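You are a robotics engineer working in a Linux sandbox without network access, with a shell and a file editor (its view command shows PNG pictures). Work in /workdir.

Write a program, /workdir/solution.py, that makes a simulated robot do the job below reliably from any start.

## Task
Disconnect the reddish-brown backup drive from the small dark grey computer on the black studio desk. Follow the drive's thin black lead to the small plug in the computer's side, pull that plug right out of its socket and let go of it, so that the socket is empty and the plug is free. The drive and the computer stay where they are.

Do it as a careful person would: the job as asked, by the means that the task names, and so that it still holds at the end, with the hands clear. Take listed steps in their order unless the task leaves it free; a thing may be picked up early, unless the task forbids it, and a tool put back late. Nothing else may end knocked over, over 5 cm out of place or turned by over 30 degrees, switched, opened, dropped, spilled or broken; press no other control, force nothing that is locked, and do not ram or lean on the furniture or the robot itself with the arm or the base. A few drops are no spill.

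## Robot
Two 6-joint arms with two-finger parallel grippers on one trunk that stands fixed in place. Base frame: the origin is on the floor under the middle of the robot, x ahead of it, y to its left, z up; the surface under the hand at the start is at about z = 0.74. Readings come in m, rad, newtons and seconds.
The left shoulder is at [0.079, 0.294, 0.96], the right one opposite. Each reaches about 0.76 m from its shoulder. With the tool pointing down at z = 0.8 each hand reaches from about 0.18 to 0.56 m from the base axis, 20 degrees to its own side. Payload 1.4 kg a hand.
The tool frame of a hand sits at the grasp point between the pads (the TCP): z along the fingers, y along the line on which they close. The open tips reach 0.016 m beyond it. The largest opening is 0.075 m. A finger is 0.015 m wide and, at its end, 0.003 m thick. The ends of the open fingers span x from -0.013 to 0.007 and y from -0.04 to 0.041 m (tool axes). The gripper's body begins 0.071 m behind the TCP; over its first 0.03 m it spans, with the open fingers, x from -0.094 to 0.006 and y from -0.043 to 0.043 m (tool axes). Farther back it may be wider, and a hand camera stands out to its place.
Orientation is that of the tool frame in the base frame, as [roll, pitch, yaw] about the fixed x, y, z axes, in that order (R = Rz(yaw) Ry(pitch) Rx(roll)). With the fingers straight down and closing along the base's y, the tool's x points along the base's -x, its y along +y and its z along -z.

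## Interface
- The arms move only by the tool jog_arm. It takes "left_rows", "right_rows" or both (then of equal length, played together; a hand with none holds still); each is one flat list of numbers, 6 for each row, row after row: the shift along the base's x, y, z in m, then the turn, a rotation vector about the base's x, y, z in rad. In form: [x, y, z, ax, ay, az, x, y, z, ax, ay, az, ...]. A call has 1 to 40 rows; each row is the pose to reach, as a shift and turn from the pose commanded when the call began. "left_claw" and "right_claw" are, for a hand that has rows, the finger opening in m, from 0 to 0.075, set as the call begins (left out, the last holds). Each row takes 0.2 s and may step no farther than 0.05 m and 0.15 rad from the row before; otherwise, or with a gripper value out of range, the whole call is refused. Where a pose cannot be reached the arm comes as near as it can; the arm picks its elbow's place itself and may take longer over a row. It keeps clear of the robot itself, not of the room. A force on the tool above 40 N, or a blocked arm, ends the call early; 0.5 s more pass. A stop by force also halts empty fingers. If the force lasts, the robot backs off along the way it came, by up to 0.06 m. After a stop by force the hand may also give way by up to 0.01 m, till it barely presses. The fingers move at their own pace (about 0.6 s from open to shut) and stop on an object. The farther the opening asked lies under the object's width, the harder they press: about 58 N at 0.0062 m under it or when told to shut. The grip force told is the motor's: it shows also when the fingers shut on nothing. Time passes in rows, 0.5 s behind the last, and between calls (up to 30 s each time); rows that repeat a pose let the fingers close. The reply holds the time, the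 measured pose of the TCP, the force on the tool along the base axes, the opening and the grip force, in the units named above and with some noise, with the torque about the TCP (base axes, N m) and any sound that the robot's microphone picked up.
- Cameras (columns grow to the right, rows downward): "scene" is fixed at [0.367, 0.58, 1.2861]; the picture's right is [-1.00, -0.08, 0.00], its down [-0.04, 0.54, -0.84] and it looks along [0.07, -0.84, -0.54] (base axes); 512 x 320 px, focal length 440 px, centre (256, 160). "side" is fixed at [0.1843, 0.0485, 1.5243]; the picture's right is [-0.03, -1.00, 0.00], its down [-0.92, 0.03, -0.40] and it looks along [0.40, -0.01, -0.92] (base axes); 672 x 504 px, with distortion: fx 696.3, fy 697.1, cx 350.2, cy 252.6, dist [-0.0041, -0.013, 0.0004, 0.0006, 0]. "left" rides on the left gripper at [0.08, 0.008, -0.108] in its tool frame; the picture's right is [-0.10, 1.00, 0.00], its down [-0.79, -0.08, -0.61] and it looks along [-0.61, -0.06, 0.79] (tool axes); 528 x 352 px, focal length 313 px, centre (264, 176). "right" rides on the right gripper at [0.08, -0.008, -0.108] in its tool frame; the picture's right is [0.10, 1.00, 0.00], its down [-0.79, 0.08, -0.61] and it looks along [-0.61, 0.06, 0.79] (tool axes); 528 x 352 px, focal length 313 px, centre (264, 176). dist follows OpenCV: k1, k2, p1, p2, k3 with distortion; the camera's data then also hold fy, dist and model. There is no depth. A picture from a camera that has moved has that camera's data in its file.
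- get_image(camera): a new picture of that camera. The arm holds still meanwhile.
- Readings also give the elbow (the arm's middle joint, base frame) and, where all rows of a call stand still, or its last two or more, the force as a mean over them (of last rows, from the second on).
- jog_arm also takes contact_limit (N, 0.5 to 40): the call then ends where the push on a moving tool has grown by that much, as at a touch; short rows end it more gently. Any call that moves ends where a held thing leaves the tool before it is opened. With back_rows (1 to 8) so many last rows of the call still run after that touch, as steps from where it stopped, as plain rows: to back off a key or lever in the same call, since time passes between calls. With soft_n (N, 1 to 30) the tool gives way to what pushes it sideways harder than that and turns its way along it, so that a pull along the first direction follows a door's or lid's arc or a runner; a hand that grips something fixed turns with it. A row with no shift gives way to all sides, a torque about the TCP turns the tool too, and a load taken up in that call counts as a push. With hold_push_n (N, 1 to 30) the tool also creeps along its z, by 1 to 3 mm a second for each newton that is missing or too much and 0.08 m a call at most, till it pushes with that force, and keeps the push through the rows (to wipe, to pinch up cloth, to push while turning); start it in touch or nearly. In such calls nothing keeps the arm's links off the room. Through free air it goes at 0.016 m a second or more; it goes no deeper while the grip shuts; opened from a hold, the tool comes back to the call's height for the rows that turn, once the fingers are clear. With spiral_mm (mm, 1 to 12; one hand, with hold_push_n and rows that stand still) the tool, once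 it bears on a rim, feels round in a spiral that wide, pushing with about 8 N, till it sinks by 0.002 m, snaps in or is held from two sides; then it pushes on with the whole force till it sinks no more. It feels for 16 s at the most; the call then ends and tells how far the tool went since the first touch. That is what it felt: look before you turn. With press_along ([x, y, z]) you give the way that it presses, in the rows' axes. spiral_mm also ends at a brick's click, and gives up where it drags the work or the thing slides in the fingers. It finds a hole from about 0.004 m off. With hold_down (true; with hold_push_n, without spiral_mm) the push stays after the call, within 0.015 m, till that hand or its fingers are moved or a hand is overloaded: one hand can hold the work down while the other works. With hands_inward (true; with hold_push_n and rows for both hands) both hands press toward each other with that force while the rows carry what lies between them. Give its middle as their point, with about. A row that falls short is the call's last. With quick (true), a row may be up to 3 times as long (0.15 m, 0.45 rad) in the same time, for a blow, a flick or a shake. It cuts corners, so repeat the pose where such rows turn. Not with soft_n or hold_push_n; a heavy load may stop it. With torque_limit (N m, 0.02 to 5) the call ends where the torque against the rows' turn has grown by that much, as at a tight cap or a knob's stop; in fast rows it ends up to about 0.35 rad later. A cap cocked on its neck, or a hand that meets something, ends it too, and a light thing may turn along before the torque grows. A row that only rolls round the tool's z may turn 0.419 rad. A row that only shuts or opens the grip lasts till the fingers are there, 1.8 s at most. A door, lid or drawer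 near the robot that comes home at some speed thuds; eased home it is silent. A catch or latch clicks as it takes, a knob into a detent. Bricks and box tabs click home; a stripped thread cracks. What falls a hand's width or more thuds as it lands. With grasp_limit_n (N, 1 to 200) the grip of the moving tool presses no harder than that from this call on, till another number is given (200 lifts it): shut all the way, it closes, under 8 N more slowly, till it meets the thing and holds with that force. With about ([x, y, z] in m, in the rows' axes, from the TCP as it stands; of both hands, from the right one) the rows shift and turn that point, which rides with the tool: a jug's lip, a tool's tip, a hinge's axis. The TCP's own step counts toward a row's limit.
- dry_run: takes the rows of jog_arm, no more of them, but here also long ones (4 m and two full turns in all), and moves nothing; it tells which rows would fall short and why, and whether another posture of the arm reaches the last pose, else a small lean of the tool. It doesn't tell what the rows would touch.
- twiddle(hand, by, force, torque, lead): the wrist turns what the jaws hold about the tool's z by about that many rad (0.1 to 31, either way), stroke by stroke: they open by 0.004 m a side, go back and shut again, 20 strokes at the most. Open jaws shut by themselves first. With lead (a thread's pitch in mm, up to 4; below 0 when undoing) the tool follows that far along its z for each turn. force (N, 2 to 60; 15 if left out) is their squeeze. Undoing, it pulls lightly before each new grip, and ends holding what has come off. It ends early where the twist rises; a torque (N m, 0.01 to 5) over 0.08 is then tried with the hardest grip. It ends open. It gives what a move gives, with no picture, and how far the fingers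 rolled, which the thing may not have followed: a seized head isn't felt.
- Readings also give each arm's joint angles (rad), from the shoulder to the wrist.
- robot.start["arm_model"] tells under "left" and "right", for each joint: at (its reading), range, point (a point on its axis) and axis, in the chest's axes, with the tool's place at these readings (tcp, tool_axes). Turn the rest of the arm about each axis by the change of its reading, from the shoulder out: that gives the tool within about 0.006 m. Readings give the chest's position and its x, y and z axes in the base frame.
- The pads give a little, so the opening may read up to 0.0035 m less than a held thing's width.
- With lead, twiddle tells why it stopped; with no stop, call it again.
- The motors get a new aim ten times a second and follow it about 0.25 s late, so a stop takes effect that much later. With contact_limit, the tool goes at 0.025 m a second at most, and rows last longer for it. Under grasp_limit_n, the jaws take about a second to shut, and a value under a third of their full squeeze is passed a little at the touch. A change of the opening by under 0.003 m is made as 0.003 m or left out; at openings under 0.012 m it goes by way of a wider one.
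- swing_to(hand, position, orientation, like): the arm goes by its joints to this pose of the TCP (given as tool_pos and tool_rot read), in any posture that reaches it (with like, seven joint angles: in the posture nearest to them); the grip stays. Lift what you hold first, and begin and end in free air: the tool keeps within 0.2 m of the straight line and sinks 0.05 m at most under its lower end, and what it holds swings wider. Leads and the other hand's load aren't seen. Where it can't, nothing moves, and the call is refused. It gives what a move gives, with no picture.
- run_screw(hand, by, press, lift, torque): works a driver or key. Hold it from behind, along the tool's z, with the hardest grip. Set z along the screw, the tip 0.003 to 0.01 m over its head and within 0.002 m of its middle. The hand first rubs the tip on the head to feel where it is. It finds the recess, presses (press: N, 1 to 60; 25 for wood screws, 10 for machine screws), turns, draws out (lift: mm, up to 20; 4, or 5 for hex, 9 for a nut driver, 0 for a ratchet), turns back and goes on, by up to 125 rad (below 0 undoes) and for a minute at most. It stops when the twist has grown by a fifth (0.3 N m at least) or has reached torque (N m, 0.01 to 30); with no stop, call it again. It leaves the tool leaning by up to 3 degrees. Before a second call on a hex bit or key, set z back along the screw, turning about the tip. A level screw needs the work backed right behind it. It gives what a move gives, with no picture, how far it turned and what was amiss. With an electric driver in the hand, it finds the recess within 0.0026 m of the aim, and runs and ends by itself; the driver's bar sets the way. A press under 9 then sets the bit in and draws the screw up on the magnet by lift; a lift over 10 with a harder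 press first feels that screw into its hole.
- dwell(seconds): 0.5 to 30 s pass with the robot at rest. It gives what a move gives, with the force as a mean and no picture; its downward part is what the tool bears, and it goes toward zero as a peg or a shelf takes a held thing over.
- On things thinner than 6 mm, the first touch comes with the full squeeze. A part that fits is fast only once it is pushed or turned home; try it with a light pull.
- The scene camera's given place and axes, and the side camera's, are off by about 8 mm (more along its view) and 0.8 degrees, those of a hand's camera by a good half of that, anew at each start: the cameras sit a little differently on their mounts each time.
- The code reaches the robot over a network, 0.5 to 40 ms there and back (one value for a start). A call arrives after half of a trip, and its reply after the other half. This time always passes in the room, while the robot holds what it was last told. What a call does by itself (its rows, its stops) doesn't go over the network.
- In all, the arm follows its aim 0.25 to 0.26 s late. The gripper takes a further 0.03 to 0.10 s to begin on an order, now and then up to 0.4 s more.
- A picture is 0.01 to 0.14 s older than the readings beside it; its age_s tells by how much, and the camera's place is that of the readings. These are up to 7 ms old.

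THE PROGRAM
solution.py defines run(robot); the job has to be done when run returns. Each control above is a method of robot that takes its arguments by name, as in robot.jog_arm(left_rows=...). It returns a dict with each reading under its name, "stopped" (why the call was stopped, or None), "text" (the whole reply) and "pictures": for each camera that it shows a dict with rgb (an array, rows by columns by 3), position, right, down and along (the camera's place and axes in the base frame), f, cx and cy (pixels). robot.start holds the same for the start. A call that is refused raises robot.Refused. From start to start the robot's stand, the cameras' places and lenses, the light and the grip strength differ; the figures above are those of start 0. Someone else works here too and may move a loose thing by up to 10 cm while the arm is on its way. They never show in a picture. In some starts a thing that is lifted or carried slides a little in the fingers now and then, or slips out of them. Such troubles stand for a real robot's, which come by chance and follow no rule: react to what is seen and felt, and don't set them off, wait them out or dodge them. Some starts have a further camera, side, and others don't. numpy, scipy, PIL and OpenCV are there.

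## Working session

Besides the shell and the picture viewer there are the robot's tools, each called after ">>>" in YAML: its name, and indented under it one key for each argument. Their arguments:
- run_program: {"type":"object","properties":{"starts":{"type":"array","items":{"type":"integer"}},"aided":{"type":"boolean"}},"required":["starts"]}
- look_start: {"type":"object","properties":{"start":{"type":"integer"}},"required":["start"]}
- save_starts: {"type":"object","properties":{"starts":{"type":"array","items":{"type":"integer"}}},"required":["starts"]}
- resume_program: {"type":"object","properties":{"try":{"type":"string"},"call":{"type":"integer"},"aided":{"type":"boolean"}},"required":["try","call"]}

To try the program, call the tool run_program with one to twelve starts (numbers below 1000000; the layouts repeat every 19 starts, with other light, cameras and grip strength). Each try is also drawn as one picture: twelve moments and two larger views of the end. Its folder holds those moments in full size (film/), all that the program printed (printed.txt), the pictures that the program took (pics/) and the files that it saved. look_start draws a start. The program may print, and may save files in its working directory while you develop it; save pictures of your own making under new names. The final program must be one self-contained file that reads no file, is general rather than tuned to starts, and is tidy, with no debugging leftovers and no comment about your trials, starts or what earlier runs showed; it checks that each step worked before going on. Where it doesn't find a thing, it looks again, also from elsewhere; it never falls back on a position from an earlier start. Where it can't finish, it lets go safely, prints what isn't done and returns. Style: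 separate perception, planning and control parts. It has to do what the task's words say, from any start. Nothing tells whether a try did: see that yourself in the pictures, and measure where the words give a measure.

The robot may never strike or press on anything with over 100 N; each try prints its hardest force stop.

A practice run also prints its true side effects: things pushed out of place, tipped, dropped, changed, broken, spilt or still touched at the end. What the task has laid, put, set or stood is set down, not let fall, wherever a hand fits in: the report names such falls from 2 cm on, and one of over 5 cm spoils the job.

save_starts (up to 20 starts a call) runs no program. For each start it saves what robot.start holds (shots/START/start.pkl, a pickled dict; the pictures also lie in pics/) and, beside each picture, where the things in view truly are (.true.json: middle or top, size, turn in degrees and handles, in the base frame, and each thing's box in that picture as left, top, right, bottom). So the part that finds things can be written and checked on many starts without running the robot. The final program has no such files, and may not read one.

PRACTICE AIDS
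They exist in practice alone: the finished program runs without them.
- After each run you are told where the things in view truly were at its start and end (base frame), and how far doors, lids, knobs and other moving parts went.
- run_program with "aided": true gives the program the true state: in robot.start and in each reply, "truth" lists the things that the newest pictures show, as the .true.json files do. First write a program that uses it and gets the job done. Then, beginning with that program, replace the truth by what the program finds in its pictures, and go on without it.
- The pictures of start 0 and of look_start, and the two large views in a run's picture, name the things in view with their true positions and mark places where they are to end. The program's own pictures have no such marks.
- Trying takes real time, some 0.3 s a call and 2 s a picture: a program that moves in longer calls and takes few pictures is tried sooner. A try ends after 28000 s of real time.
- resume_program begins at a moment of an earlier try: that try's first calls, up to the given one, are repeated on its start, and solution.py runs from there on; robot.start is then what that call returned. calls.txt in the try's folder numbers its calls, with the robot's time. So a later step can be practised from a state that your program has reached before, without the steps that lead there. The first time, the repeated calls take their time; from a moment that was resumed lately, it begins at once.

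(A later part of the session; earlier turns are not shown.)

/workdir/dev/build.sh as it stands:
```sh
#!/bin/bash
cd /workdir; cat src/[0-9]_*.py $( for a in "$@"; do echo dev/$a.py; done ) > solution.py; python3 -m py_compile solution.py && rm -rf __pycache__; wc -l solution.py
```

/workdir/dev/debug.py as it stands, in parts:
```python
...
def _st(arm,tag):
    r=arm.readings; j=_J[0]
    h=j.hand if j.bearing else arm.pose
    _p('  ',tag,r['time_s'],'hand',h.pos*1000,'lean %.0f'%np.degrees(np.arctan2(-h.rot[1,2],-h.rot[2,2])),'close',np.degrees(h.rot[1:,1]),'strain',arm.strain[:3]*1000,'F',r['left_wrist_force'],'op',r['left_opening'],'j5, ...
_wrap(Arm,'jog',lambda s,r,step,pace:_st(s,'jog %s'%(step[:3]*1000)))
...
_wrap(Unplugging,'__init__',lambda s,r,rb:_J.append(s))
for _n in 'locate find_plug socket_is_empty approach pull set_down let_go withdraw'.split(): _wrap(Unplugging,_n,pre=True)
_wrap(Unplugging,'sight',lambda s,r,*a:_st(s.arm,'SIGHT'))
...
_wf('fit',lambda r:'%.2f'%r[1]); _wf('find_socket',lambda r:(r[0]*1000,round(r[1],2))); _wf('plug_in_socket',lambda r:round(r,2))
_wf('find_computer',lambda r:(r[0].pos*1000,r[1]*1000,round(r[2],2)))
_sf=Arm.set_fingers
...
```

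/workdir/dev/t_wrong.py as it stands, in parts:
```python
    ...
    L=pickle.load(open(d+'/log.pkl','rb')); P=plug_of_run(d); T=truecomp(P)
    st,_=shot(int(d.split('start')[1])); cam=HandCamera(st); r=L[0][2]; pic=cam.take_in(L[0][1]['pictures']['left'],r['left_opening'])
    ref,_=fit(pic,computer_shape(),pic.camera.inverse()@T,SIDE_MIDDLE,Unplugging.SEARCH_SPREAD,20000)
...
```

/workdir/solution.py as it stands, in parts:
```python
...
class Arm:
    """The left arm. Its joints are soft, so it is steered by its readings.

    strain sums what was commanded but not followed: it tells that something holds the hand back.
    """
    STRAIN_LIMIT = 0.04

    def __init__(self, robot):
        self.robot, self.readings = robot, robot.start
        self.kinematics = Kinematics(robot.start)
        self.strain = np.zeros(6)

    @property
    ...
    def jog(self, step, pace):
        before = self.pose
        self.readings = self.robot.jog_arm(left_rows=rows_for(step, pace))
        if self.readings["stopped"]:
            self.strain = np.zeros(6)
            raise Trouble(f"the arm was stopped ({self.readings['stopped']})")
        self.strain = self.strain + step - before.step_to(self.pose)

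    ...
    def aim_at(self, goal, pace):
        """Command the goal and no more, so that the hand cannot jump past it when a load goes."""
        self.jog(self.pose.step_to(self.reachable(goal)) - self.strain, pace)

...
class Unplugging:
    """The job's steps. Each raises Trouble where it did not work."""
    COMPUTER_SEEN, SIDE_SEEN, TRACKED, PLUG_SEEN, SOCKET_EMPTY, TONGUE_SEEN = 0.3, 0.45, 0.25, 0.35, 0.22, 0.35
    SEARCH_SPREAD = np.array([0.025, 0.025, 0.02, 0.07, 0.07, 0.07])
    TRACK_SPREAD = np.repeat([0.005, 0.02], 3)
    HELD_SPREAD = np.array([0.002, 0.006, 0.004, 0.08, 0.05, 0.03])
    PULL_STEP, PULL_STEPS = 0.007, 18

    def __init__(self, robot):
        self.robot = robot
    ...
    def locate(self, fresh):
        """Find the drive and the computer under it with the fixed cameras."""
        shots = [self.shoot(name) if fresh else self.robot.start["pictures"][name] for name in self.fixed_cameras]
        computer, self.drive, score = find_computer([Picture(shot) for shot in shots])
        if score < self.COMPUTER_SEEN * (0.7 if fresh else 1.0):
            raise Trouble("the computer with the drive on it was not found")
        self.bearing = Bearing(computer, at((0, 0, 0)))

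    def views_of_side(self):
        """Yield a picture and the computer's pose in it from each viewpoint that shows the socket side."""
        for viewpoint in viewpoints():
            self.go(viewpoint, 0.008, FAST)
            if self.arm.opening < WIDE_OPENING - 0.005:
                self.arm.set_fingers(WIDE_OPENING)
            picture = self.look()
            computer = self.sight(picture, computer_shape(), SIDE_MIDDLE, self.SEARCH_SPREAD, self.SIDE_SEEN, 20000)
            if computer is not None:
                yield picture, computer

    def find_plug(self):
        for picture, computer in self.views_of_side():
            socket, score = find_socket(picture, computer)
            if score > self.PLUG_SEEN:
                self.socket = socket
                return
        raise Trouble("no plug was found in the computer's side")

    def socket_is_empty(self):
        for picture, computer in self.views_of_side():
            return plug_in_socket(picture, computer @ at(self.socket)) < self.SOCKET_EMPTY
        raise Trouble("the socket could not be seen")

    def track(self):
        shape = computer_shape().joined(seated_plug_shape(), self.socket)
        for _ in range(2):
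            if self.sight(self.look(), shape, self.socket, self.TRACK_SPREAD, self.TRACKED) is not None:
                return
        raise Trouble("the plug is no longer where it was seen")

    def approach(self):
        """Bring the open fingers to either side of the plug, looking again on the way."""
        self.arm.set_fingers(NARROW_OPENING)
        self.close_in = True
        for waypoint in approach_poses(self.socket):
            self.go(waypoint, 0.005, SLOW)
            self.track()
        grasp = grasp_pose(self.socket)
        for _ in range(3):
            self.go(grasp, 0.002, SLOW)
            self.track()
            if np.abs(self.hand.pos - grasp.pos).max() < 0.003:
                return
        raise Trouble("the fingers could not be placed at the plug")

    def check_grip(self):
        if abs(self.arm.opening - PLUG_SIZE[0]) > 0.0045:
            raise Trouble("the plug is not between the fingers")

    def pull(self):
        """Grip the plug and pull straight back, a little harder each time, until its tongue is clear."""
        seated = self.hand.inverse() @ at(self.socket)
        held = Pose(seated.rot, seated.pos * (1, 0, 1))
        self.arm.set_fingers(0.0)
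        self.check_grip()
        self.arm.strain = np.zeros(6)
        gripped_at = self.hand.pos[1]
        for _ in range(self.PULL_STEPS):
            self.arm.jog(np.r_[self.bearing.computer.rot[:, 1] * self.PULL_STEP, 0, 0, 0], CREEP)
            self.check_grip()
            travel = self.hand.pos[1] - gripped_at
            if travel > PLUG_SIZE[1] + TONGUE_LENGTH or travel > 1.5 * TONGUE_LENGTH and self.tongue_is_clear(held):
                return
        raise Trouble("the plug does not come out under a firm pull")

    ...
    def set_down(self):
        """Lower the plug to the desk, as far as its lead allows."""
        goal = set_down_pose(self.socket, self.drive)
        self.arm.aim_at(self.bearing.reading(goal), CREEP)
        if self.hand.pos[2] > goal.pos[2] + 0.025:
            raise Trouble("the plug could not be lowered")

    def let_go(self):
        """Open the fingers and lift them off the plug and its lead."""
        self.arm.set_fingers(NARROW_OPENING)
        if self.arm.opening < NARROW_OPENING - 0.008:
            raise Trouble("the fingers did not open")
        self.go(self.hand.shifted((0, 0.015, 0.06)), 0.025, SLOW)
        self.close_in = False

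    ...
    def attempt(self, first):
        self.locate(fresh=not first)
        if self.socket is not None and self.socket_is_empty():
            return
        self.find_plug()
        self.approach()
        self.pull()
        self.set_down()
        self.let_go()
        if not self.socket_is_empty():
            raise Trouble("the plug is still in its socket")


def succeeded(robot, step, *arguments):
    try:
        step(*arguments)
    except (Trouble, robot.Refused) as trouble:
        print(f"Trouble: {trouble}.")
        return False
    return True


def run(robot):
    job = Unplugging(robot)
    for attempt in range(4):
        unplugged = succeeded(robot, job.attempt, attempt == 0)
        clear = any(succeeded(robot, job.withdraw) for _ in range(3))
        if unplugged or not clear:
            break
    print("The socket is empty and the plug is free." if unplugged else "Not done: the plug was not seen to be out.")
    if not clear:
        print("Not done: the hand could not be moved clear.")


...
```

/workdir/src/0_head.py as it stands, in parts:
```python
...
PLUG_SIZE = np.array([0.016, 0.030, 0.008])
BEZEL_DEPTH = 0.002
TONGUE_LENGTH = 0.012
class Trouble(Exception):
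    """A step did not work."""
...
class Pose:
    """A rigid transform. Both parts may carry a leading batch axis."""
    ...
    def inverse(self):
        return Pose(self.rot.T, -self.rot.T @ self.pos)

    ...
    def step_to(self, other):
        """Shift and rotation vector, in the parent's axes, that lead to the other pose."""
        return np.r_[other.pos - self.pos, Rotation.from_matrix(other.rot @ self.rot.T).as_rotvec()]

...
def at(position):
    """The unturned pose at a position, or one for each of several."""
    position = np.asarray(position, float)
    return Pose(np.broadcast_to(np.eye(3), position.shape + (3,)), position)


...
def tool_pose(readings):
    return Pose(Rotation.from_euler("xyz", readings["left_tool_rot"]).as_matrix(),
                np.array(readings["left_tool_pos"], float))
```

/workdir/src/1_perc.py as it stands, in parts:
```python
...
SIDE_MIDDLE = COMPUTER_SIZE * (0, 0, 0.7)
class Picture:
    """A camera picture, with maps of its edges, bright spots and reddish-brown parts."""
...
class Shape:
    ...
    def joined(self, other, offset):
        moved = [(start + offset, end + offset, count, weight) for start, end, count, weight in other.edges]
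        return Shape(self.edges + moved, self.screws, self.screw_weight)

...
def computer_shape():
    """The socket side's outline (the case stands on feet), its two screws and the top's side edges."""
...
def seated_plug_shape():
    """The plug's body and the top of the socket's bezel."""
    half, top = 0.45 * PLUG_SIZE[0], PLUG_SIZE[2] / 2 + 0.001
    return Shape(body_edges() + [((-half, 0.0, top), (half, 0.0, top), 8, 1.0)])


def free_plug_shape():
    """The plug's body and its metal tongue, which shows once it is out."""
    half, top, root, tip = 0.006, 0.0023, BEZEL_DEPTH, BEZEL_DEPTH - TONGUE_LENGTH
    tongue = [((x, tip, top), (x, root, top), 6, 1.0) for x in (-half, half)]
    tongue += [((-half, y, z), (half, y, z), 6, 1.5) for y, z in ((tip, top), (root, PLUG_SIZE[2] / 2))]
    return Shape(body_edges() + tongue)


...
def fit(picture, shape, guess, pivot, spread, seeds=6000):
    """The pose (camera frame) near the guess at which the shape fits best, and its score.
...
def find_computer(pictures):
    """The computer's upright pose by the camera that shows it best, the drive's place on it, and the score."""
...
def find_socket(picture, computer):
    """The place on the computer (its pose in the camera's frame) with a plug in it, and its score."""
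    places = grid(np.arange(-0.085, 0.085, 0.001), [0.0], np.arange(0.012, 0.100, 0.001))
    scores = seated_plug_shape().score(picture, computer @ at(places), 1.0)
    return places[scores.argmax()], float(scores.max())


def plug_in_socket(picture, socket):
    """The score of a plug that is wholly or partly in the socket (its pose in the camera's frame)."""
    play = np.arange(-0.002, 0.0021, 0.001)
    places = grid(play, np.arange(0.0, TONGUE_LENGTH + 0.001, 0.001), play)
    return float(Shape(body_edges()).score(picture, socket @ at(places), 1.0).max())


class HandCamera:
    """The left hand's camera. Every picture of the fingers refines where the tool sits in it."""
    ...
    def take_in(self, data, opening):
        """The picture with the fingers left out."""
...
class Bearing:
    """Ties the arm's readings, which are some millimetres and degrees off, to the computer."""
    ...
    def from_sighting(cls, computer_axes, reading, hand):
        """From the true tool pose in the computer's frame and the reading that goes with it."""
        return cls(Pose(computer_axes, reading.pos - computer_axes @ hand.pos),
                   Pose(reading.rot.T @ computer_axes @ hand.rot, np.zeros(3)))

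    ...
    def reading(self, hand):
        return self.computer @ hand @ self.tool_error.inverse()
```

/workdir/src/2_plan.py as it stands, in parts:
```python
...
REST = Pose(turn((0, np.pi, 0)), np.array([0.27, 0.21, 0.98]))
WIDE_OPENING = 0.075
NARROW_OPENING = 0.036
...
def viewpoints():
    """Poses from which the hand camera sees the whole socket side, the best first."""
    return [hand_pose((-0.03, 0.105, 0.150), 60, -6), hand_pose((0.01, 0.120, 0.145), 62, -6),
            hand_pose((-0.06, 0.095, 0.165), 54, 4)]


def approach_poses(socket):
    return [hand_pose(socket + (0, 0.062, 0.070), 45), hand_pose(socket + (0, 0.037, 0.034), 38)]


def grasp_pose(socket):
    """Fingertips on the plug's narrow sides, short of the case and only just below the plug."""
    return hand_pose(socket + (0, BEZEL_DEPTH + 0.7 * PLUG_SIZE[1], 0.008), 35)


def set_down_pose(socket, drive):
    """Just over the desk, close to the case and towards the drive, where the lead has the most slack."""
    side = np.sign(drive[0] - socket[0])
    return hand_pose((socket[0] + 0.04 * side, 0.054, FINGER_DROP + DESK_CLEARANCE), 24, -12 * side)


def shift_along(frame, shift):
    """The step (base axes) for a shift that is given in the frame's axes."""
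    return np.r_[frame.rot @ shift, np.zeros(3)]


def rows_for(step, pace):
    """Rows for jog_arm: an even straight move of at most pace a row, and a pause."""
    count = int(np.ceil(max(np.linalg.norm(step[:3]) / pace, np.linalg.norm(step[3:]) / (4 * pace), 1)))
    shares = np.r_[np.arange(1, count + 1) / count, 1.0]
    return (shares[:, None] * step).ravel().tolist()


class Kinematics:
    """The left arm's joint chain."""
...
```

```bash
cd /workdir
cat > src/3_ctl.py <<'E'
# ======================================================================================
# Control
# ======================================================================================

FAST, SLOW, CREEP = 0.03, 0.012, 0.004


class Arm:
    """The left arm. Its joints are soft, so it is steered by its readings.

    strain sums what was commanded but not followed; it grows when something holds the hand back.
    """
    STRAIN_LIMIT = 0.045

    def __init__(self, robot):
        self.robot, self.readings = robot, robot.start
        self.kinematics = Kinematics(robot.start)
        self.clear_strain()

    @property
    def pose(self):
        return tool_pose(self.readings)

    @property
    def opening(self):
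        return self.readings["left_opening"]

    def clear_strain(self):
        self.strain = np.zeros(6)

    def reachable(self, goal):
        return self.kinematics.reachable(goal, self.readings["left_joint angles"])

    def jog(self, step, pace):
        before = self.pose
        self.readings = self.robot.jog_arm(left_rows=rows_for(step, pace))
        if self.readings["stopped"]:
            self.clear_strain()
            raise Trouble(f"the arm was stopped ({self.readings['stopped']})")
        self.strain = self.strain + step - before.step_to(self.pose)

    def reach(self, goal, tolerance, pace):
        """Go through free air to the goal, making up for the joints' friction."""
        goal = self.reachable(goal)
        self.clear_strain()
        for _ in range(6):
            step = self.pose.step_to(goal)
            if np.abs(step[:3]).max() < tolerance and np.linalg.norm(step[3:]) < 0.06:
                return
            self.jog(step, pace)
            if np.linalg.norm(self.strain[:3]) > self.STRAIN_LIMIT:
                raise Trouble("something holds the hand back")

    def aim_at(self, goal, pace):
        """Command the goal and no more, so that the hand cannot jump past it when a load goes."""
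        self.jog(self.pose.step_to(self.reachable(goal)) - self.strain, pace)

    def set_fingers(self, opening):
        self.readings = self.robot.jog_arm(left_rows=[0.0] * 6 * 5, left_claw=opening)


class Unplugging:
    """The job's steps. Each raises Trouble where it did not work."""
    LEAST_SCORES = {"computer": 0.30, "side": 0.54, "plug": 0.35, "tracking": 0.25, "tongue": 0.35}
    SEARCH_SPREAD = np.array([0.025, 0.025, 0.02, 0.07, 0.07, 0.07])
    TRACK_SPREAD = np.repeat([0.005, 0.02], 3)
    HELD_SPREAD = np.array([0.002, 0.006, 0.004, 0.08, 0.05, 0.03])
    PULL_STEP, PULL_STEPS = 0.007, 18

    def __init__(self, robot):
        self.robot = robot
        self.arm = Arm(robot)
        self.camera = HandCamera(robot.start)
        self.fixed_cameras = [name for name in ("scene", "side") if name in robot.start["pictures"]]
        self.strictness = 1.0
        self.bearing = self.drive = self.socket = self.seated_score = None
        self.close_in = self.has_gripped = False

    @property
    def hand(self):
        return self.bearing.hand(self.arm.pose)

    def go(self, hand, tolerance, pace):
        self.arm.reach(self.bearing.reading(hand), tolerance, pace)

    def shoot(self, camera):
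        return self.robot.get_image(camera=camera)["pictures"][camera]

    def look(self):
        return self.camera.take_in(self.shoot("left"), self.arm.opening)

    def seen(self, thing, score):
        return score > self.strictness * self.LEAST_SCORES[thing]

    def take_bearing(self, computer):
        """From the computer's pose in the hand camera's frame."""
        hand = computer.inverse() @ self.camera.tool
        self.bearing = Bearing.from_sighting(self.bearing.computer.rot, self.arm.pose, hand)

    def expected_computer(self):
        return self.camera.tool @ self.hand.inverse()

    def locate(self, shots):
        """Find the drive, and the computer under it, in pictures of the fixed cameras."""
        computer, self.drive, score = find_computer([Picture(shot) for shot in shots])
        if not self.seen("computer", score):
            raise Trouble("the computer with the drive on it was not found")
        self.bearing = Bearing(computer, at((0, 0, 0)))

    def views_of_side(self):
        """Yield a picture and the computer's pose in it from each viewpoint that shows the socket side."""
        for viewpoint in viewpoints():
            self.go(viewpoint, 0.008, FAST)
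            if self.arm.opening < WIDE_OPENING - 0.005:
                self.arm.set_fingers(WIDE_OPENING)
            picture = self.look()
            computer, score = fit(picture, computer_shape(), self.expected_computer(), SIDE_MIDDLE,
                                  self.SEARCH_SPREAD, seeds=20000)
            if self.seen("side", score):
                self.take_bearing(computer)
                yield picture, computer

    def find_plug(self):
        for picture, computer in self.views_of_side():
            socket, score = find_socket(picture, computer)
            if self.seen("plug", score):
                self.socket, self.seated_score = socket, plug_in_socket(picture, computer @ at(socket))
                return
        raise Trouble("no plug was found in the computer's side")

    def socket_is_empty(self):
        for picture, computer in self.views_of_side():
            return plug_in_socket(picture, computer @ at(self.socket)) < self.seated_score / 2
        raise Trouble("the socket could not be seen")

    def track(self):
        """Take a new bearing from close by."""
        shape = computer_shape().joined(seated_plug_shape(), self.socket)
        for _ in range(2):
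            computer, score = fit(self.look(), shape, self.expected_computer(), self.socket, self.TRACK_SPREAD)
            if self.seen("tracking", score):
                self.take_bearing(computer)
                return
        raise Trouble("the plug is no longer where it was seen")

    def approach(self):
        """Bring the open fingers to either side of the plug, looking again on the way."""
        self.arm.set_fingers(NARROW_OPENING)
        self.close_in = True
        for waypoint in approach_poses(self.socket):
            self.go(waypoint, 0.005, SLOW)
            self.track()
        grasp = grasp_pose(self.socket)
        for _ in range(3):
            self.go(grasp, 0.002, SLOW)
            self.track()
            if np.abs(self.hand.pos - grasp.pos).max() < 0.003:
                return
        raise Trouble("the fingers could not be placed at the plug")

    def check_grip(self):
        if abs(self.arm.opening - PLUG_SIZE[0]) > 0.0045:
            raise Trouble("the plug is not between the fingers")

    def grip(self):
        """Shut the fingers on the plug. Gives its pose in the tool's frame, midway between them."""
        seated = self.hand.inverse() @ at(self.socket)
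        self.arm.set_fingers(0.0)
        self.arm.clear_strain()
        self.check_grip()
        self.has_gripped = True
        return Pose(seated.rot, seated.pos * (1, 0, 1))

    def tongue_is_clear(self, held):
        plug, score = fit(self.look(), free_plug_shape(), self.camera.tool @ held, np.zeros(3), self.HELD_SPREAD)
        tip = self.expected_computer().inverse() @ plug @ at((0, BEZEL_DEPTH - TONGUE_LENGTH, 0))
        return self.seen("tongue", score) and tip.pos[1] > BEZEL_DEPTH + 0.005

    def pull(self, held):
        """Pull straight back, a little harder each time, until the plug is seen or felt to be right out."""
        gripped_at = self.hand.pos[1]
        for _ in range(self.PULL_STEPS):
            self.arm.jog(shift_along(self.bearing.computer, (0, self.PULL_STEP, 0)), CREEP)
            self.check_grip()
            travel = self.hand.pos[1] - gripped_at
            if travel > 1.5 * TONGUE_LENGTH and self.tongue_is_clear(held):
                return
            if travel > PLUG_SIZE[1] + TONGUE_LENGTH:
                return
        raise Trouble("the plug does not come out under a firm pull")

    def set_down(self):
        """Lower the plug to the desk, as far as its lead allows."""
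        goal = set_down_pose(self.socket, self.drive)
        self.arm.aim_at(self.bearing.reading(goal), CREEP)
        if self.hand.pos[2] > goal.pos[2] + 0.025:
            raise Trouble("the plug could not be lowered")

    def let_go(self):
        """Open the fingers and lift them off the plug and its lead."""
        self.arm.set_fingers(NARROW_OPENING)
        if self.arm.opening < NARROW_OPENING - 0.008:
            raise Trouble("the fingers did not open")
        height = self.hand.pos[2]
        self.arm.jog(shift_along(self.bearing.computer, (0, 0.015, 0.07)), SLOW)
        if self.hand.pos[2] < height + 0.02:
            raise Trouble("the hand did not come up")
        self.close_in = False

    def withdraw(self):
        """Leave the hand empty and clear of everything, also of the fixed cameras' view."""
        if self.close_in:
            self.arm.jog(-self.arm.strain, SLOW)
            self.let_go()
        self.arm.reach(REST, 0.02, FAST)

    def attempt(self, number):
        """Do the job, or what is left of it. Later attempts look anew and accept fainter sightings."""
        self.strictness = max(1.0 - 0.15 * number, 0.7)
        self.locate([self.shoot(name) if number else self.robot.start["pictures"][name]
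                     for name in self.fixed_cameras])
        if self.has_gripped and self.socket_is_empty():
            return
        self.find_plug()
        self.approach()
        self.pull(self.grip())
        self.set_down()
        self.let_go()
        if not self.socket_is_empty():
            raise Trouble("the plug is still in its socket")


def succeeded(robot, step, *arguments):
    try:
        step(*arguments)
    except (Trouble, robot.Refused) as trouble:
        print(f"Trouble: {trouble}.")
        return False
    return True


def run(robot):
    job = Unplugging(robot)
    for number in range(5):
        unplugged = succeeded(robot, job.attempt, number)
        clear = any(succeeded(robot, job.withdraw) for _ in range(3))
        if unplugged or not clear:
            break
    print("The socket is empty and the plug is free." if unplugged else "Not done: the plug was not seen to be out.")
    if not clear:
        print("Not done: the hand could not be moved clear.")
E
sed -i "s/^_wrap(Unplugging,'sight'.*/_wrap(Unplugging,'take_bearing',lambda s,r,*a:_st(s.arm,'SIGHT'))\n_wrap(Unplugging,'seen',lambda s,r,t,sc:_p('   SCORE',t,round(sc,2)))/; s/approach pull/approach grip pull/" dev/debug.py
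cat > dev/faults.py <<'E'
# ---- dev only: injected faults, chosen by the start's first reading ----
_run=run
def run(robot):
    mode=_MODES[tuple(robot.start['left_tool_pos'])]; print('FAULT',mode); done=[]
    G=globals()
    if mode=='noside': robot.start['pictures'].pop('side')
    if mode=='moved':
        f=G['find_computer']
        def g(p):
            c,d,s=f(p)
            if not done: done.append(1); c=Pose(c.rot,c.pos+(0.06,-0.08,0))
            return c,d,s
        G['find_computer']=g
    if mode=='shallow':
        f=G['grasp_pose']
        def g(s):
            h=f(s)
            if not done: done.append(1); h=Pose(h.rot,h.pos+(0,0.017,0.002))
            return h
        G['grasp_pose']=g
    if mode=='miss':
        f=G['grasp_pose']
        def g(s):
            h=f(s)
            if not done: done.append(1); h=Pose(h.rot,h.pos+(0,0.0,0.02))
            return h
        G['grasp_pose']=g
    if mode=='drop':
        f=Unplugging.tongue_is_clear
        def g(self,h):
            if not done: done.append(1); self.arm.set_fingers(0.026); self.arm.set_fingers(0.0); self.check_grip()
            return f(self,h)
        Unplugging.tongue_is_clear=g
    if mode=='notongue': Unplugging.LEAST_SCORES['tongue']=5
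    _run(robot)
E
python3 - <<'E'
import pickle
m={37:'noside',15:'moved',16:'shallow',17:'miss',18:'drop',19:'notongue'}
d={tuple(pickle.load(open(f'/workdir/shots/{i}/start.pkl','rb'))['left_tool_pos']):v for i,v in m.items()}
open('/workdir/dev/faults.py','a').write('_MODES=%r\n'%d); print(d)
E
dev/build.sh debug faults
```

```text
{(0.3689, 0.1395, 0.9341): 'noside', (0.3005, 0.1472, 0.992): 'moved', (0.2598, 0.0874, 0.9959): 'shallow', (0.3139, 0.1145, 0.9594): 'miss', (0.3604, 0.1611, 0.9421): 'drop', (0.3037, 0.1405, 0.9568): 'notongue'}
768 solution.py
```

>>> run_program:
  starts: [37,15,16,17,18,19]

```text
start 37: the program ran to its end; ended at 43 s after 30 calls; force stops 0; side effects: none; picture: runs/011_start37/film.png
truly, at the start (base frame, m): backup drive plug middle [0.485, -0.018, 0.79], turned 81.0 degrees; typing key seven middle [0.356, 0.146, 0.753], slid to -0.0 (shut 0.0, open 0.002); typing key eight middle [0.356, 0.124, 0.753], slid to -0.0 (shut 0.0, open 0.002); typing key six middle [0.356, 0.167, 0.753], slid to -0.0 (shut 0.0, open 0.002); typing key u middle [0.336, 0.14, 0.753], slid to -0.0 (shut 0.0, open 0.002); typing key nine middle [0.356, 0.103, 0.753], slid to -0.0 (shut 0.0, open 0.002); typing key i middle [0.336, 0.118, 0.753], slid to -0.0 (shut 0.0, open 0.002); typing key y middle [0.336, 0.161, 0.753], slid to -0.0 (shut 0.0, open 0.002); typing key five middle [0.356, 0.189, 0.753], slid to -0.0 (shut 0.0, open 0.002); typing key j middle [0.316, 0.134, 0.753], slid to -0.0 (shut 0.0, open 0.002); typing key o middle [0.336, 0.097, 0.753], slid to -0.0 (shut 0.0, open 0.002); typing key t middle [0.336, 0.183, 0.753], slid to -0.0 (shut 0.0, open 0.002); typing key h middle [0.316, 0.155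, 0.753], slid to -0.0 (shut 0.0, open 0.002); typing key zero middle [0.356, 0.081, 0.753], slid to -0.0 (shut 0.0, open 0.002); typing key k middle [0.316, 0.112, 0.753], slid to -0.0 (shut 0.0, open 0.002); typing key g middle [0.316, 0.177, 0.753], slid to -0.0 (shut 0.0, open 0.002)
truly, at the end (base frame, m): backup drive plug middle [0.527, -0.005, 0.748], turned 155.0 degrees; backup start button middle [0.526, -0.22, 0.889], slid to -0.0 (shut 0.0, open 0.003); backup drive middle [0.56, -0.17, 0.912], turned -90.0 degrees; trackpad middle [0.318, -0.275, 0.744], turned -93.0 degrees; typing key c middle [0.296, 0.214, 0.753], slid to -0.0 (shut 0.0, open 0.002); typing key v middle [0.296, 0.192, 0.753], slid to -0.0 (shut 0.0, open 0.002); typing key x middle [0.296, 0.235, 0.753], slid to -0.0 (shut 0.0, open 0.002); typing key f middle [0.316, 0.198, 0.753], slid to -0.0 (shut 0.0, open 0.002); typing key b middle [0.296, 0.171, 0.753], slid to -0.0 (shut 0.0, open 0.002); typing key d middle [0.316, 0.22, 0.753], slid to -0.0 (shut 0.0, open 0.002); space bar middle [0.275, 0.16, 0.753], slid to -0.0 (shut 0.0, open 0.003); typing key z middle [0.296, 0.257, 0.753], slid to -0.0 (shut 0.0, open 0.002); typing key g middle [0.316, 0.177, 0.753], slid to -0.0 (shut 0.0, open 0.002); typing key s middle [0.316, 0.241, 0.753], slid to -0.0 (shut 0.0, open 0.002); computer middle [0.52, -0.15, 0.797], turned -90.0 degrees; typing key r middle [0.336, 0.204, 0.753], slid to -0.0 (shut 0.0, open 0.002)
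truly, parts that move: typing key seven slides from 0 (shut) to 2 (open) mm: -0 at the start, -0 to -0 on the way, -0 at the end; typing key eight slides from 0 (shut) to 2 (open) mm: -0 at the start, -0 to -0 on the way, -0 at the end; typing key six slides from 0 (shut) to 2 (open) mm: -0 at the start, -0 to -0 on the way, -0 at the end; typing key u slides from 0 (shut) to 2 (open) mm: -0 at the start, -0 to -0 on the way, -0 at the end; typing key nine slides from 0 (shut) to 2 (open) mm: -0 at the start, -0 to -0 on the way, -0 at the end; typing key i slides from 0 (shut) to 2 (open) mm: -0 at the start, -0 to -0 on the way, -0 at the end; typing key y slides from 0 (shut) to 2 (open) mm: -0 at the start, -0 to -0 on the way, -0 at the end; typing key five slides from 0 (shut) to 2 (open) mm: -0 at the start, -0 to -0 on the way, -0 at the end
FAULT noside
Trouble: the computer with the drive on it was not found.
The socket is empty and the plug is free.

start 15: the program ran to its end; ended at 42 s after 30 calls; force stops 0; side effects: none; picture: runs/011_start15/film.png
truly, at the start (base frame, m): backup drive plug middle [0.485, -0.018, 0.79], turned 81.0 degrees; typing key n middle [0.296, 0.149, 0.753], slid to -0.0 (shut 0.0, open 0.002); typing key h middle [0.316, 0.155, 0.753], slid to -0.0 (shut 0.0, open 0.002); typing key b middle [0.296, 0.171, 0.753], slid to -0.0 (shut 0.0, open 0.002); typing key j middle [0.316, 0.134, 0.753], slid to -0.0 (shut 0.0, open 0.002); typing key m middle [0.296, 0.128, 0.753], slid to -0.0 (shut 0.0, open 0.002); space bar middle [0.275, 0.16, 0.753], slid to -0.0 (shut 0.0, open 0.003); typing key g middle [0.316, 0.177, 0.753], slid to -0.0 (shut 0.0, open 0.002); typing key u middle [0.336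, 0.14, 0.753], slid to -0.0 (shut 0.0, open 0.002); typing key y middle [0.336, 0.161, 0.753], slid to -0.0 (shut 0.0, open 0.002); typing key k middle [0.316, 0.112, 0.753], slid to -0.0 (shut 0.0, open 0.002); typing key v middle [0.296, 0.192, 0.753], slid to -0.0 (shut 0.0, open 0.002); typing key comma middle [0.296, 0.106, 0.753], slid to -0.0 (shut 0.0, open 0.002); typing key i middle [0.336, 0.118, 0.753], slid to -0.0 (shut 0.0, open 0.002); typing key t middle [0.336, 0.183, 0.753], slid to -0.0 (shut 0.0, open 0.002); typing key f middle [0.316, 0.198, 0.753], slid to -0.0 (shut 0.0, open 0.002)
truly, at the end (base frame, m): backup drive plug middle [0.523, -0.002, 0.748], turned 150.0 degrees; typing key c middle [0.296, 0.214, 0.753], slid to -0.0 (shut 0.0, open 0.002); typing key v middle [0.296, 0.192, 0.753], slid to -0.0 (shut 0.0, open 0.002); typing key x middle [0.296, 0.235, 0.753], slid to -0.0 (shut 0.0, open 0.002); typing key d middle [0.316, 0.22, 0.753], slid to -0.0 (shut 0.0, open 0.002); typing key f middle [0.316, 0.198, 0.753], slid to -0.0 (shut 0.0, open 0.002); typing key b middle [0.296, 0.171, 0.753], slid to -0.0 (shut 0.0, open 0.002); typing key z middle [0.296, 0.257, 0.753], slid to -0.0 (shut 0.0, open 0.002); typing key s middle [0.316, 0.241, 0.753], slid to -0.0 (shut 0.0, open 0.002); space bar middle [0.275, 0.16, 0.753], slid to -0.0 (shut 0.0, open 0.003); typing key g middle [0.316, 0.177, 0.753], slid to -0.0 (shut 0.0, open 0.002); typing key r middle [0.336, 0.204, 0.753], slid to -0.0 (shut 0.0, open 0.002); typing key e middle [0.336, 0.226, 0.753], slid to -0.0 (shut 0.0, open 0.002); typing key a middle [0.316, 0.263, 0.753], slid to -0.0 (shut 0.0, open 0.002); typing key n middle [0.296, 0.149, 0.753], slid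 to -0.0 (shut 0.0, open 0.002); typing key t middle [0.336, 0.183, 0.753], slid to -0.0 (shut 0.0, open 0.002)
truly, parts that move: typing key n slides from 0 (shut) to 2 (open) mm: -0 at the start, -0 to -0 on the way, -0 at the end; typing key h slides from 0 (shut) to 2 (open) mm: -0 at the start, -0 to -0 on the way, -0 at the end; typing key b slides from 0 (shut) to 2 (open) mm: -0 at the start, -0 to -0 on the way, -0 at the end; typing key j slides from 0 (shut) to 2 (open) mm: -0 at the start, -0 to -0 on the way, -0 at the end; typing key m slides from 0 (shut) to 2 (open) mm: -0 at the start, -0 to -0 on the way, -0 at the end; space bar slides from 0 (shut) to 3 (open) mm: -0 at the start, -0 to -0 on the way, -0 at the end; typing key g slides from 0 (shut) to 2 (open) mm: -0 at the start, -0 to -0 on the way, -0 at the end; typing key u slides from 0 (shut) to 2 (open) mm: -0 at the start, -0 to -0 on the way, -0 at the end
FAULT moved
The socket is empty and the plug is free.

start 16: the program ran to its end; ended at 46 s after 33 calls; force stops 0; side effects: none; picture: runs/011_start16/film.png
truly, at the start (base frame, m): backup drive plug middle [0.485, -0.018, 0.79], turned 81.0 degrees; typing key full stop middle [0.296, 0.085, 0.753], slid to -0.0 (shut 0.0, open 0.002); typing key solidus middle [0.296, 0.063, 0.753], slid to -0.0 (shut 0.0, open 0.002); typing key comma middle [0.296, 0.106, 0.753], slid to -0.0 (shut 0.0, open 0.002); typing key m middle [0.296, 0.128, 0.753], slid to -0.0 (shut 0.0, open 0.002); typing key l middle [0.316, 0.091, 0.753], slid to -0.0 (shut 0.0, open 0.002); typing key semicolon middle [0.316, 0.069, 0.753], slid to -0.0 (shut 0.0, open 0.002); typing key k middle [0.316, 0.112, 0.753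], slid to -0.0 (shut 0.0, open 0.002); typing key n middle [0.296, 0.149, 0.753], slid to -0.0 (shut 0.0, open 0.002); typing key j middle [0.316, 0.134, 0.753], slid to -0.0 (shut 0.0, open 0.002); space bar middle [0.275, 0.16, 0.753], slid to -0.0 (shut 0.0, open 0.003); typing key p middle [0.336, 0.075, 0.753], slid to -0.0 (shut 0.0, open 0.002); typing key o middle [0.336, 0.097, 0.753], slid to -0.0 (shut 0.0, open 0.002); typing key left square bracket middle [0.336, 0.054, 0.753], slid to -0.0 (shut 0.0, open 0.002); typing key i middle [0.336, 0.118, 0.753], slid to -0.0 (shut 0.0, open 0.002); computer keyboard middle [0.315, 0.11, 0.745], turned -90.0 degrees
truly, at the end (base frame, m): backup drive plug middle [0.527, 0.0, 0.747], turned 140.0 degrees; typing key c middle [0.296, 0.214, 0.753], slid to -0.0 (shut 0.0, open 0.002); typing key v middle [0.296, 0.192, 0.753], slid to -0.0 (shut 0.0, open 0.002); typing key x middle [0.296, 0.235, 0.753], slid to -0.0 (shut 0.0, open 0.002); typing key b middle [0.296, 0.171, 0.753], slid to -0.0 (shut 0.0, open 0.002); typing key f middle [0.316, 0.198, 0.753], slid to -0.0 (shut 0.0, open 0.002); typing key d middle [0.316, 0.22, 0.753], slid to -0.0 (shut 0.0, open 0.002); space bar middle [0.275, 0.16, 0.753], slid to -0.0 (shut 0.0, open 0.003); typing key g middle [0.316, 0.177, 0.753], slid to -0.0 (shut 0.0, open 0.002); typing key s middle [0.316, 0.241, 0.753], slid to -0.0 (shut 0.0, open 0.002); typing key z middle [0.296, 0.257, 0.753], slid to -0.0 (shut 0.0, open 0.002); typing key n middle [0.296, 0.149, 0.753], slid to -0.0 (shut 0.0, open 0.002); typing key r middle [0.336, 0.204, 0.753], slid to -0.0 (shut 0.0, open 0.002); typing key e middle [0.336, 0.226, 0.753], slid to -0.0 (shut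 0.0, open 0.002); typing key h middle [0.316, 0.155, 0.753], slid to -0.0 (shut 0.0, open 0.002); typing key t middle [0.336, 0.183, 0.753], slid to -0.0 (shut 0.0, open 0.002)
truly, parts that move: typing key full stop slides from 0 (shut) to 2 (open) mm: -0 at the start, -0 to -0 on the way, -0 at the end; typing key solidus slides from 0 (shut) to 2 (open) mm: -0 at the start, -0 to -0 on the way, -0 at the end; typing key comma slides from 0 (shut) to 2 (open) mm: -0 at the start, -0 to -0 on the way, -0 at the end; typing key m slides from 0 (shut) to 2 (open) mm: -0 at the start, -0 to -0 on the way, -0 at the end; typing key l slides from 0 (shut) to 2 (open) mm: -0 at the start, -0 to -0 on the way, -0 at the end; typing key semicolon slides from 0 (shut) to 2 (open) mm: -0 at the start, -0 to -0 on the way, -0 at the end; typing key k slides from 0 (shut) to 2 (open) mm: -0 at the start, -0 to -0 on the way, -0 at the end; typing key n slides from 0 (shut) to 2 (open) mm: -0 at the start, -0 to -0 on the way, -0 at the end
FAULT shallow
The socket is empty and the plug is free.

start 17: the program ran to its end; ended at 75 s after 57 calls; force stops 0; side effects: none; picture: runs/011_start17/film.png
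truly, at the start (base frame, m): backup drive plug middle [0.485, -0.018, 0.79], turned 81.0 degrees; backup start button middle [0.526, -0.22, 0.889], slid to -0.0 (shut 0.0, open 0.003); backup drive middle [0.56, -0.17, 0.912], turned -90.0 degrees; computer middle [0.52, -0.15, 0.797], turned -90.0 degrees; trackpad middle [0.318, -0.275, 0.744], turned -93.0 degrees; typing key k middle [0.316, 0.112, 0.753], slid to -0.0 (shut 0.0, open 0.002); typing key comma middle [0.296, 0.106, 0.753], slid to -0.0 (shut 0.0, open 0.002); typing key l middle [0.316, 0.091, 0.753], slid to -0.0 (shut 0.0, open 0.002); typing key j middle [0.316, 0.134, 0.753], slid to -0.0 (shut 0.0, open 0.002); typing key m middle [0.296, 0.128, 0.753], slid to -0.0 (shut 0.0, open 0.002); typing key i middle [0.336, 0.118, 0.753], slid to -0.0 (shut 0.0, open 0.002); typing key o middle [0.336, 0.097, 0.753], slid to -0.0 (shut 0.0, open 0.002); typing key full stop middle [0.296, 0.085, 0.753], slid to -0.0 (shut 0.0, open 0.002); typing key u middle [0.336, 0.14, 0.753], slid to -0.0 (shut 0.0, open 0.002); typing key semicolon middle [0.316, 0.069, 0.753], slid to -0.0 (shut 0.0, open 0.002); typing key p middle [0.336, 0.075, 0.753], slid to -0.0 (shut 0.0, open 0.002)
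truly, at the end (base frame, m): backup drive plug middle [0.527, -0.001, 0.748], turned 150.0 degrees; backup start button middle [0.526, -0.22, 0.889], slid to -0.0 (shut 0.0, open 0.003); backup drive middle [0.56, -0.17, 0.912], turned -90.0 degrees; computer middle [0.52, -0.15, 0.797], turned -90.0 degrees; trackpad middle [0.318, -0.275, 0.744], turned -93.0 degrees; typing key c middle [0.296, 0.214, 0.753], slid to -0.0 (shut 0.0, open 0.002); typing key v middle [0.296, 0.192, 0.753], slid to -0.0 (shut 0.0, open 0.002); typing key x middle [0.296, 0.235, 0.753], slid to -0.0 (shut 0.0, open 0.002); typing key f middle [0.316, 0.198, 0.753], slid to -0.0 (shut 0.0, open 0.002); typing key b middle [0.296, 0.171, 0.753], slid to -0.0 (shut 0.0, open 0.002); typing key d middle [0.316, 0.22, 0.753], slid to -0.0 (shut 0.0, open 0.002); lock key middle [0.35, -0.045, 0.753], slid to -0.0 (shut 0.0, open 0.003); space bar middle [0.275, 0.16, 0.753], slid to -0.0 (shut 0.0, open 0.003); typing key g middle [0.316, 0.177, 0.753], slid to -0.0 (shut 0.0, open 0.002); typing key s middle [0.316, 0.241, 0.753], slid to -0.0 (shut 0.0, open 0.002); typing key z middle [0.296, 0.257, 0.753], slid to -0.0 (shut 0.0, open 0.002)
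truly, parts that move: backup start button slides from 0 (shut) to 3 (open) mm: -0 at the start, -0 to -0 on the way, -0 at the end; typing key k slides from 0 (shut) to 2 (open) mm: -0 at the start, -0 to -0 on the way, -0 at the end; typing key comma slides from 0 (shut) to 2 (open) mm: -0 at the start, -0 to -0 on the way, -0 at the end; typing key l slides from 0 (shut) to 2 (open) mm: -0 at the start, -0 to -0 on the way, -0 at the end; typing key j slides from 0 (shut) to 2 (open) mm: -0 at the start, -0 to -0 on the way, -0 at the end; typing key m slides from 0 (shut) to 2 (open) mm: -0 at the start, -0 to -0 on the way, -0 at the end; typing key i slides from 0 (shut) to 2 (open) mm: -0 at the start, -0 to -0 on the way, -0 at the end; typing key o slides from 0 (shut) to 2 (open) mm: -0 at the start, -0 to -0 on the way, -0 at the end
FAULT miss
Trouble: the plug is not between the fingers.
The socket is empty and the plug is free.

start 18: the program ran to its end; ended at 45 s after 32 calls; force stops 0; side effects: none; picture: runs/011_start18/film.png
truly, at the start (base frame, m): backup drive plug middle [0.485, -0.018, 0.79], turned 81.0 degrees; typing key six middle [0.356, 0.167, 0.753], slid to -0.0 (shut 0.0, open 0.002); typing key seven middle [0.356, 0.146, 0.753], slid to -0.0 (shut 0.0, open 0.002); typing key y middle [0.336, 0.161, 0.753], slid to -0.0 (shut 0.0, open 0.002); typing key five middle [0.356, 0.189, 0.753], slid to -0.0 (shut 0.0, open 0.002); typing key u middle [0.336, 0.14, 0.753], slid to -0.0 (shut 0.0, open 0.002); typing key t middle [0.336, 0.183, 0.753], slid to -0.0 (shut 0.0, open 0.002); typing key eight middle [0.356, 0.124, 0.753], slid to -0.0 (shut 0.0, open 0.002); typing key h middle [0.316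, 0.155, 0.753], slid to -0.0 (shut 0.0, open 0.002); typing key g middle [0.316, 0.177, 0.753], slid to -0.0 (shut 0.0, open 0.002); typing key i middle [0.336, 0.118, 0.753], slid to -0.0 (shut 0.0, open 0.002); typing key four middle [0.356, 0.21, 0.753], slid to -0.0 (shut 0.0, open 0.002); typing key r middle [0.336, 0.204, 0.753], slid to -0.0 (shut 0.0, open 0.002); typing key j middle [0.316, 0.134, 0.753], slid to -0.0 (shut 0.0, open 0.002); typing key nine middle [0.356, 0.103, 0.753], slid to -0.0 (shut 0.0, open 0.002); typing key f middle [0.316, 0.198, 0.753], slid to -0.0 (shut 0.0, open 0.002)
truly, at the end (base frame, m): backup drive plug middle [0.525, -0.014, 0.748], turned 169.0 degrees; typing key c middle [0.296, 0.214, 0.753], slid to -0.0 (shut 0.0, open 0.002); typing key v middle [0.296, 0.192, 0.753], slid to -0.0 (shut 0.0, open 0.002); typing key x middle [0.296, 0.235, 0.753], slid to -0.0 (shut 0.0, open 0.002); typing key b middle [0.296, 0.171, 0.753], slid to -0.0 (shut 0.0, open 0.002); typing key f middle [0.316, 0.198, 0.753], slid to -0.0 (shut 0.0, open 0.002); typing key d middle [0.316, 0.22, 0.753], slid to -0.0 (shut 0.0, open 0.002); space bar middle [0.275, 0.16, 0.753], slid to -0.0 (shut 0.0, open 0.003); typing key g middle [0.316, 0.177, 0.753], slid to -0.0 (shut 0.0, open 0.002); typing key z middle [0.296, 0.257, 0.753], slid to -0.0 (shut 0.0, open 0.002); typing key s middle [0.316, 0.241, 0.753], slid to -0.0 (shut 0.0, open 0.002); typing key n middle [0.296, 0.149, 0.753], slid to -0.0 (shut 0.0, open 0.002); typing key r middle [0.336, 0.204, 0.753], slid to -0.0 (shut 0.0, open 0.002); typing key e middle [0.336, 0.226, 0.753], slid to -0.0 (shut 0.0, open 0.002); typing key h middle [0.316, 0.155, 0.753],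 slid to -0.0 (shut 0.0, open 0.002); typing key t middle [0.336, 0.183, 0.753], slid to -0.0 (shut 0.0, open 0.002)
truly, parts that move: typing key six slides from 0 (shut) to 2 (open) mm: -0 at the start, -0 to -0 on the way, -0 at the end; typing key seven slides from 0 (shut) to 2 (open) mm: -0 at the start, -0 to -0 on the way, -0 at the end; typing key y slides from 0 (shut) to 2 (open) mm: -0 at the start, -0 to -0 on the way, -0 at the end; typing key five slides from 0 (shut) to 2 (open) mm: -0 at the start, -0 to -0 on the way, -0 at the end; typing key u slides from 0 (shut) to 2 (open) mm: -0 at the start, -0 to -0 on the way, -0 at the end; typing key t slides from 0 (shut) to 2 (open) mm: -0 at the start, -0 to -0 on the way, -0 at the end; typing key eight slides from 0 (shut) to 2 (open) mm: -0 at the start, -0 to -0 on the way, -0 at the end; typing key h slides from 0 (shut) to 2 (open) mm: -0 at the start, -0 to -0 on the way, -0 at the end
FAULT drop
Trouble: the plug is not between the fingers.
The socket is empty and the plug is free.

start 19: the program ran to its end; ended at 55 s after 47 calls; force stops 0; side effects: none; picture: runs/011_start19/film.png
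truly, at the start (base frame, m): backup drive plug middle [0.535, 0.032, 0.79], turned 81.0 degrees; typing key full stop middle [0.346, 0.135, 0.753], slid to -0.0 (shut 0.0, open 0.002); typing key comma middle [0.346, 0.156, 0.753], slid to -0.0 (shut 0.0, open 0.002); typing key solidus middle [0.346, 0.113, 0.753], slid to -0.0 (shut 0.0, open 0.002); typing key m middle [0.346, 0.178, 0.753], slid to -0.0 (shut 0.0, open 0.002); typing key l middle [0.366, 0.141, 0.753], slid to -0.0 (shut 0.0, open 0.002); typing key k middle [0.366, 0.162, 0.753], slid to -0.0 (shut 0.0, open 0.002); typing key semicolon middle [0.366, 0.119, 0.753], slid to -0.0 (shut 0.0, open 0.002); space bar middle [0.325, 0.21, 0.753], slid to -0.0 (shut 0.0, open 0.003); typing key n middle [0.346, 0.199, 0.753], slid to -0.0 (shut 0.0, open 0.002); typing key j middle [0.366, 0.184, 0.753], slid to -0.0 (shut 0.0, open 0.002); typing key o middle [0.386, 0.147, 0.753], slid to -0.0 (shut 0.0, open 0.002); typing key p middle [0.386, 0.125, 0.753], slid to -0.0 (shut 0.0, open 0.002); computer keyboard middle [0.365, 0.16, 0.745], turned -90.0 degrees; typing key i middle [0.386, 0.168, 0.753], slid to -0.0 (shut 0.0, open 0.002); typing key h middle [0.366, 0.205, 0.753], slid to -0.0 (shut 0.0, open 0.002)
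truly, at the end (base frame, m): backup drive plug middle [0.581, 0.038, 0.748], turned 169.0 degrees; space bar middle [0.325, 0.21, 0.753], slid to -0.0 (shut 0.0, open 0.003); typing key b middle [0.346, 0.221, 0.753], slid to -0.0 (shut 0.0, open 0.002); typing key n middle [0.346, 0.199, 0.753], slid to -0.0 (shut 0.0, open 0.002); typing key v middle [0.346, 0.242, 0.753], slid to -0.0 (shut 0.0, open 0.002); typing key m middle [0.346, 0.178, 0.753], slid to -0.0 (shut 0.0, open 0.002); typing key c middle [0.346, 0.264, 0.753], slid to -0.0 (shut 0.0, open 0.002); typing key comma middle [0.346, 0.156, 0.753], slid to -0.0 (shut 0.0, open 0.002); typing key h middle [0.366, 0.205, 0.753], slid to -0.0 (shut 0.0, open 0.002); typing key g middle [0.366, 0.227, 0.753], slid to -0.0 (shut 0.0, open 0.002); typing key j middle [0.366, 0.184, 0.753], slid to -0.0 (shut 0.0, open 0.002); typing key f middle [0.366, 0.248, 0.753], slid to -0.0 (shut 0.0, open 0.002); typing key x middle [0.346, 0.285, 0.753], slid to -0.0 (shut 0.0, open 0.002); typing key k middle [0.366, 0.162, 0.753], slid to -0.0 (shut 0.0, open 0.002); typing key full stop middle [0.346, 0.135, 0.753], slid to -0.0 (shut 0.0, open 0.002); typing key d middle [0.366, 0.27, 0.753], slid to -0.0 (shut 0.0, open 0.002)
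truly, parts that move: typing key full stop slides from 0 (shut) to 2 (open) mm: -0 at the start, -0 to -0 on the way, -0 at the end; typing key comma slides from 0 (shut) to 2 (open) mm: -0 at the start, -0 to -0 on the way, -0 at the end; typing key solidus slides from 0 (shut) to 2 (open) mm: -0 at the start, -0 to -0 on the way, -0 at the end; typing key m slides from 0 (shut) to 2 (open) mm: -0 at the start, -0 to -0 on the way, -0 at the end; typing key l slides from 0 (shut) to 2 (open) mm: -0 at the start, -0 to -0 on the way, -0 at the end; typing key k slides from 0 (shut) to 2 (open) mm: -0 at the start, -0 to -0 on the way, -0 at the end; typing key semicolon slides from 0 (shut) to 2 (open) mm: -0 at the start, -0 to -0 on the way, -0 at the end; space bar slides from 0 (shut) to 3 (open) mm: -0 at the start, -0 to -0 on the way, -0 at the end
FAULT notongue
The socket is empty and the plug is free.
```

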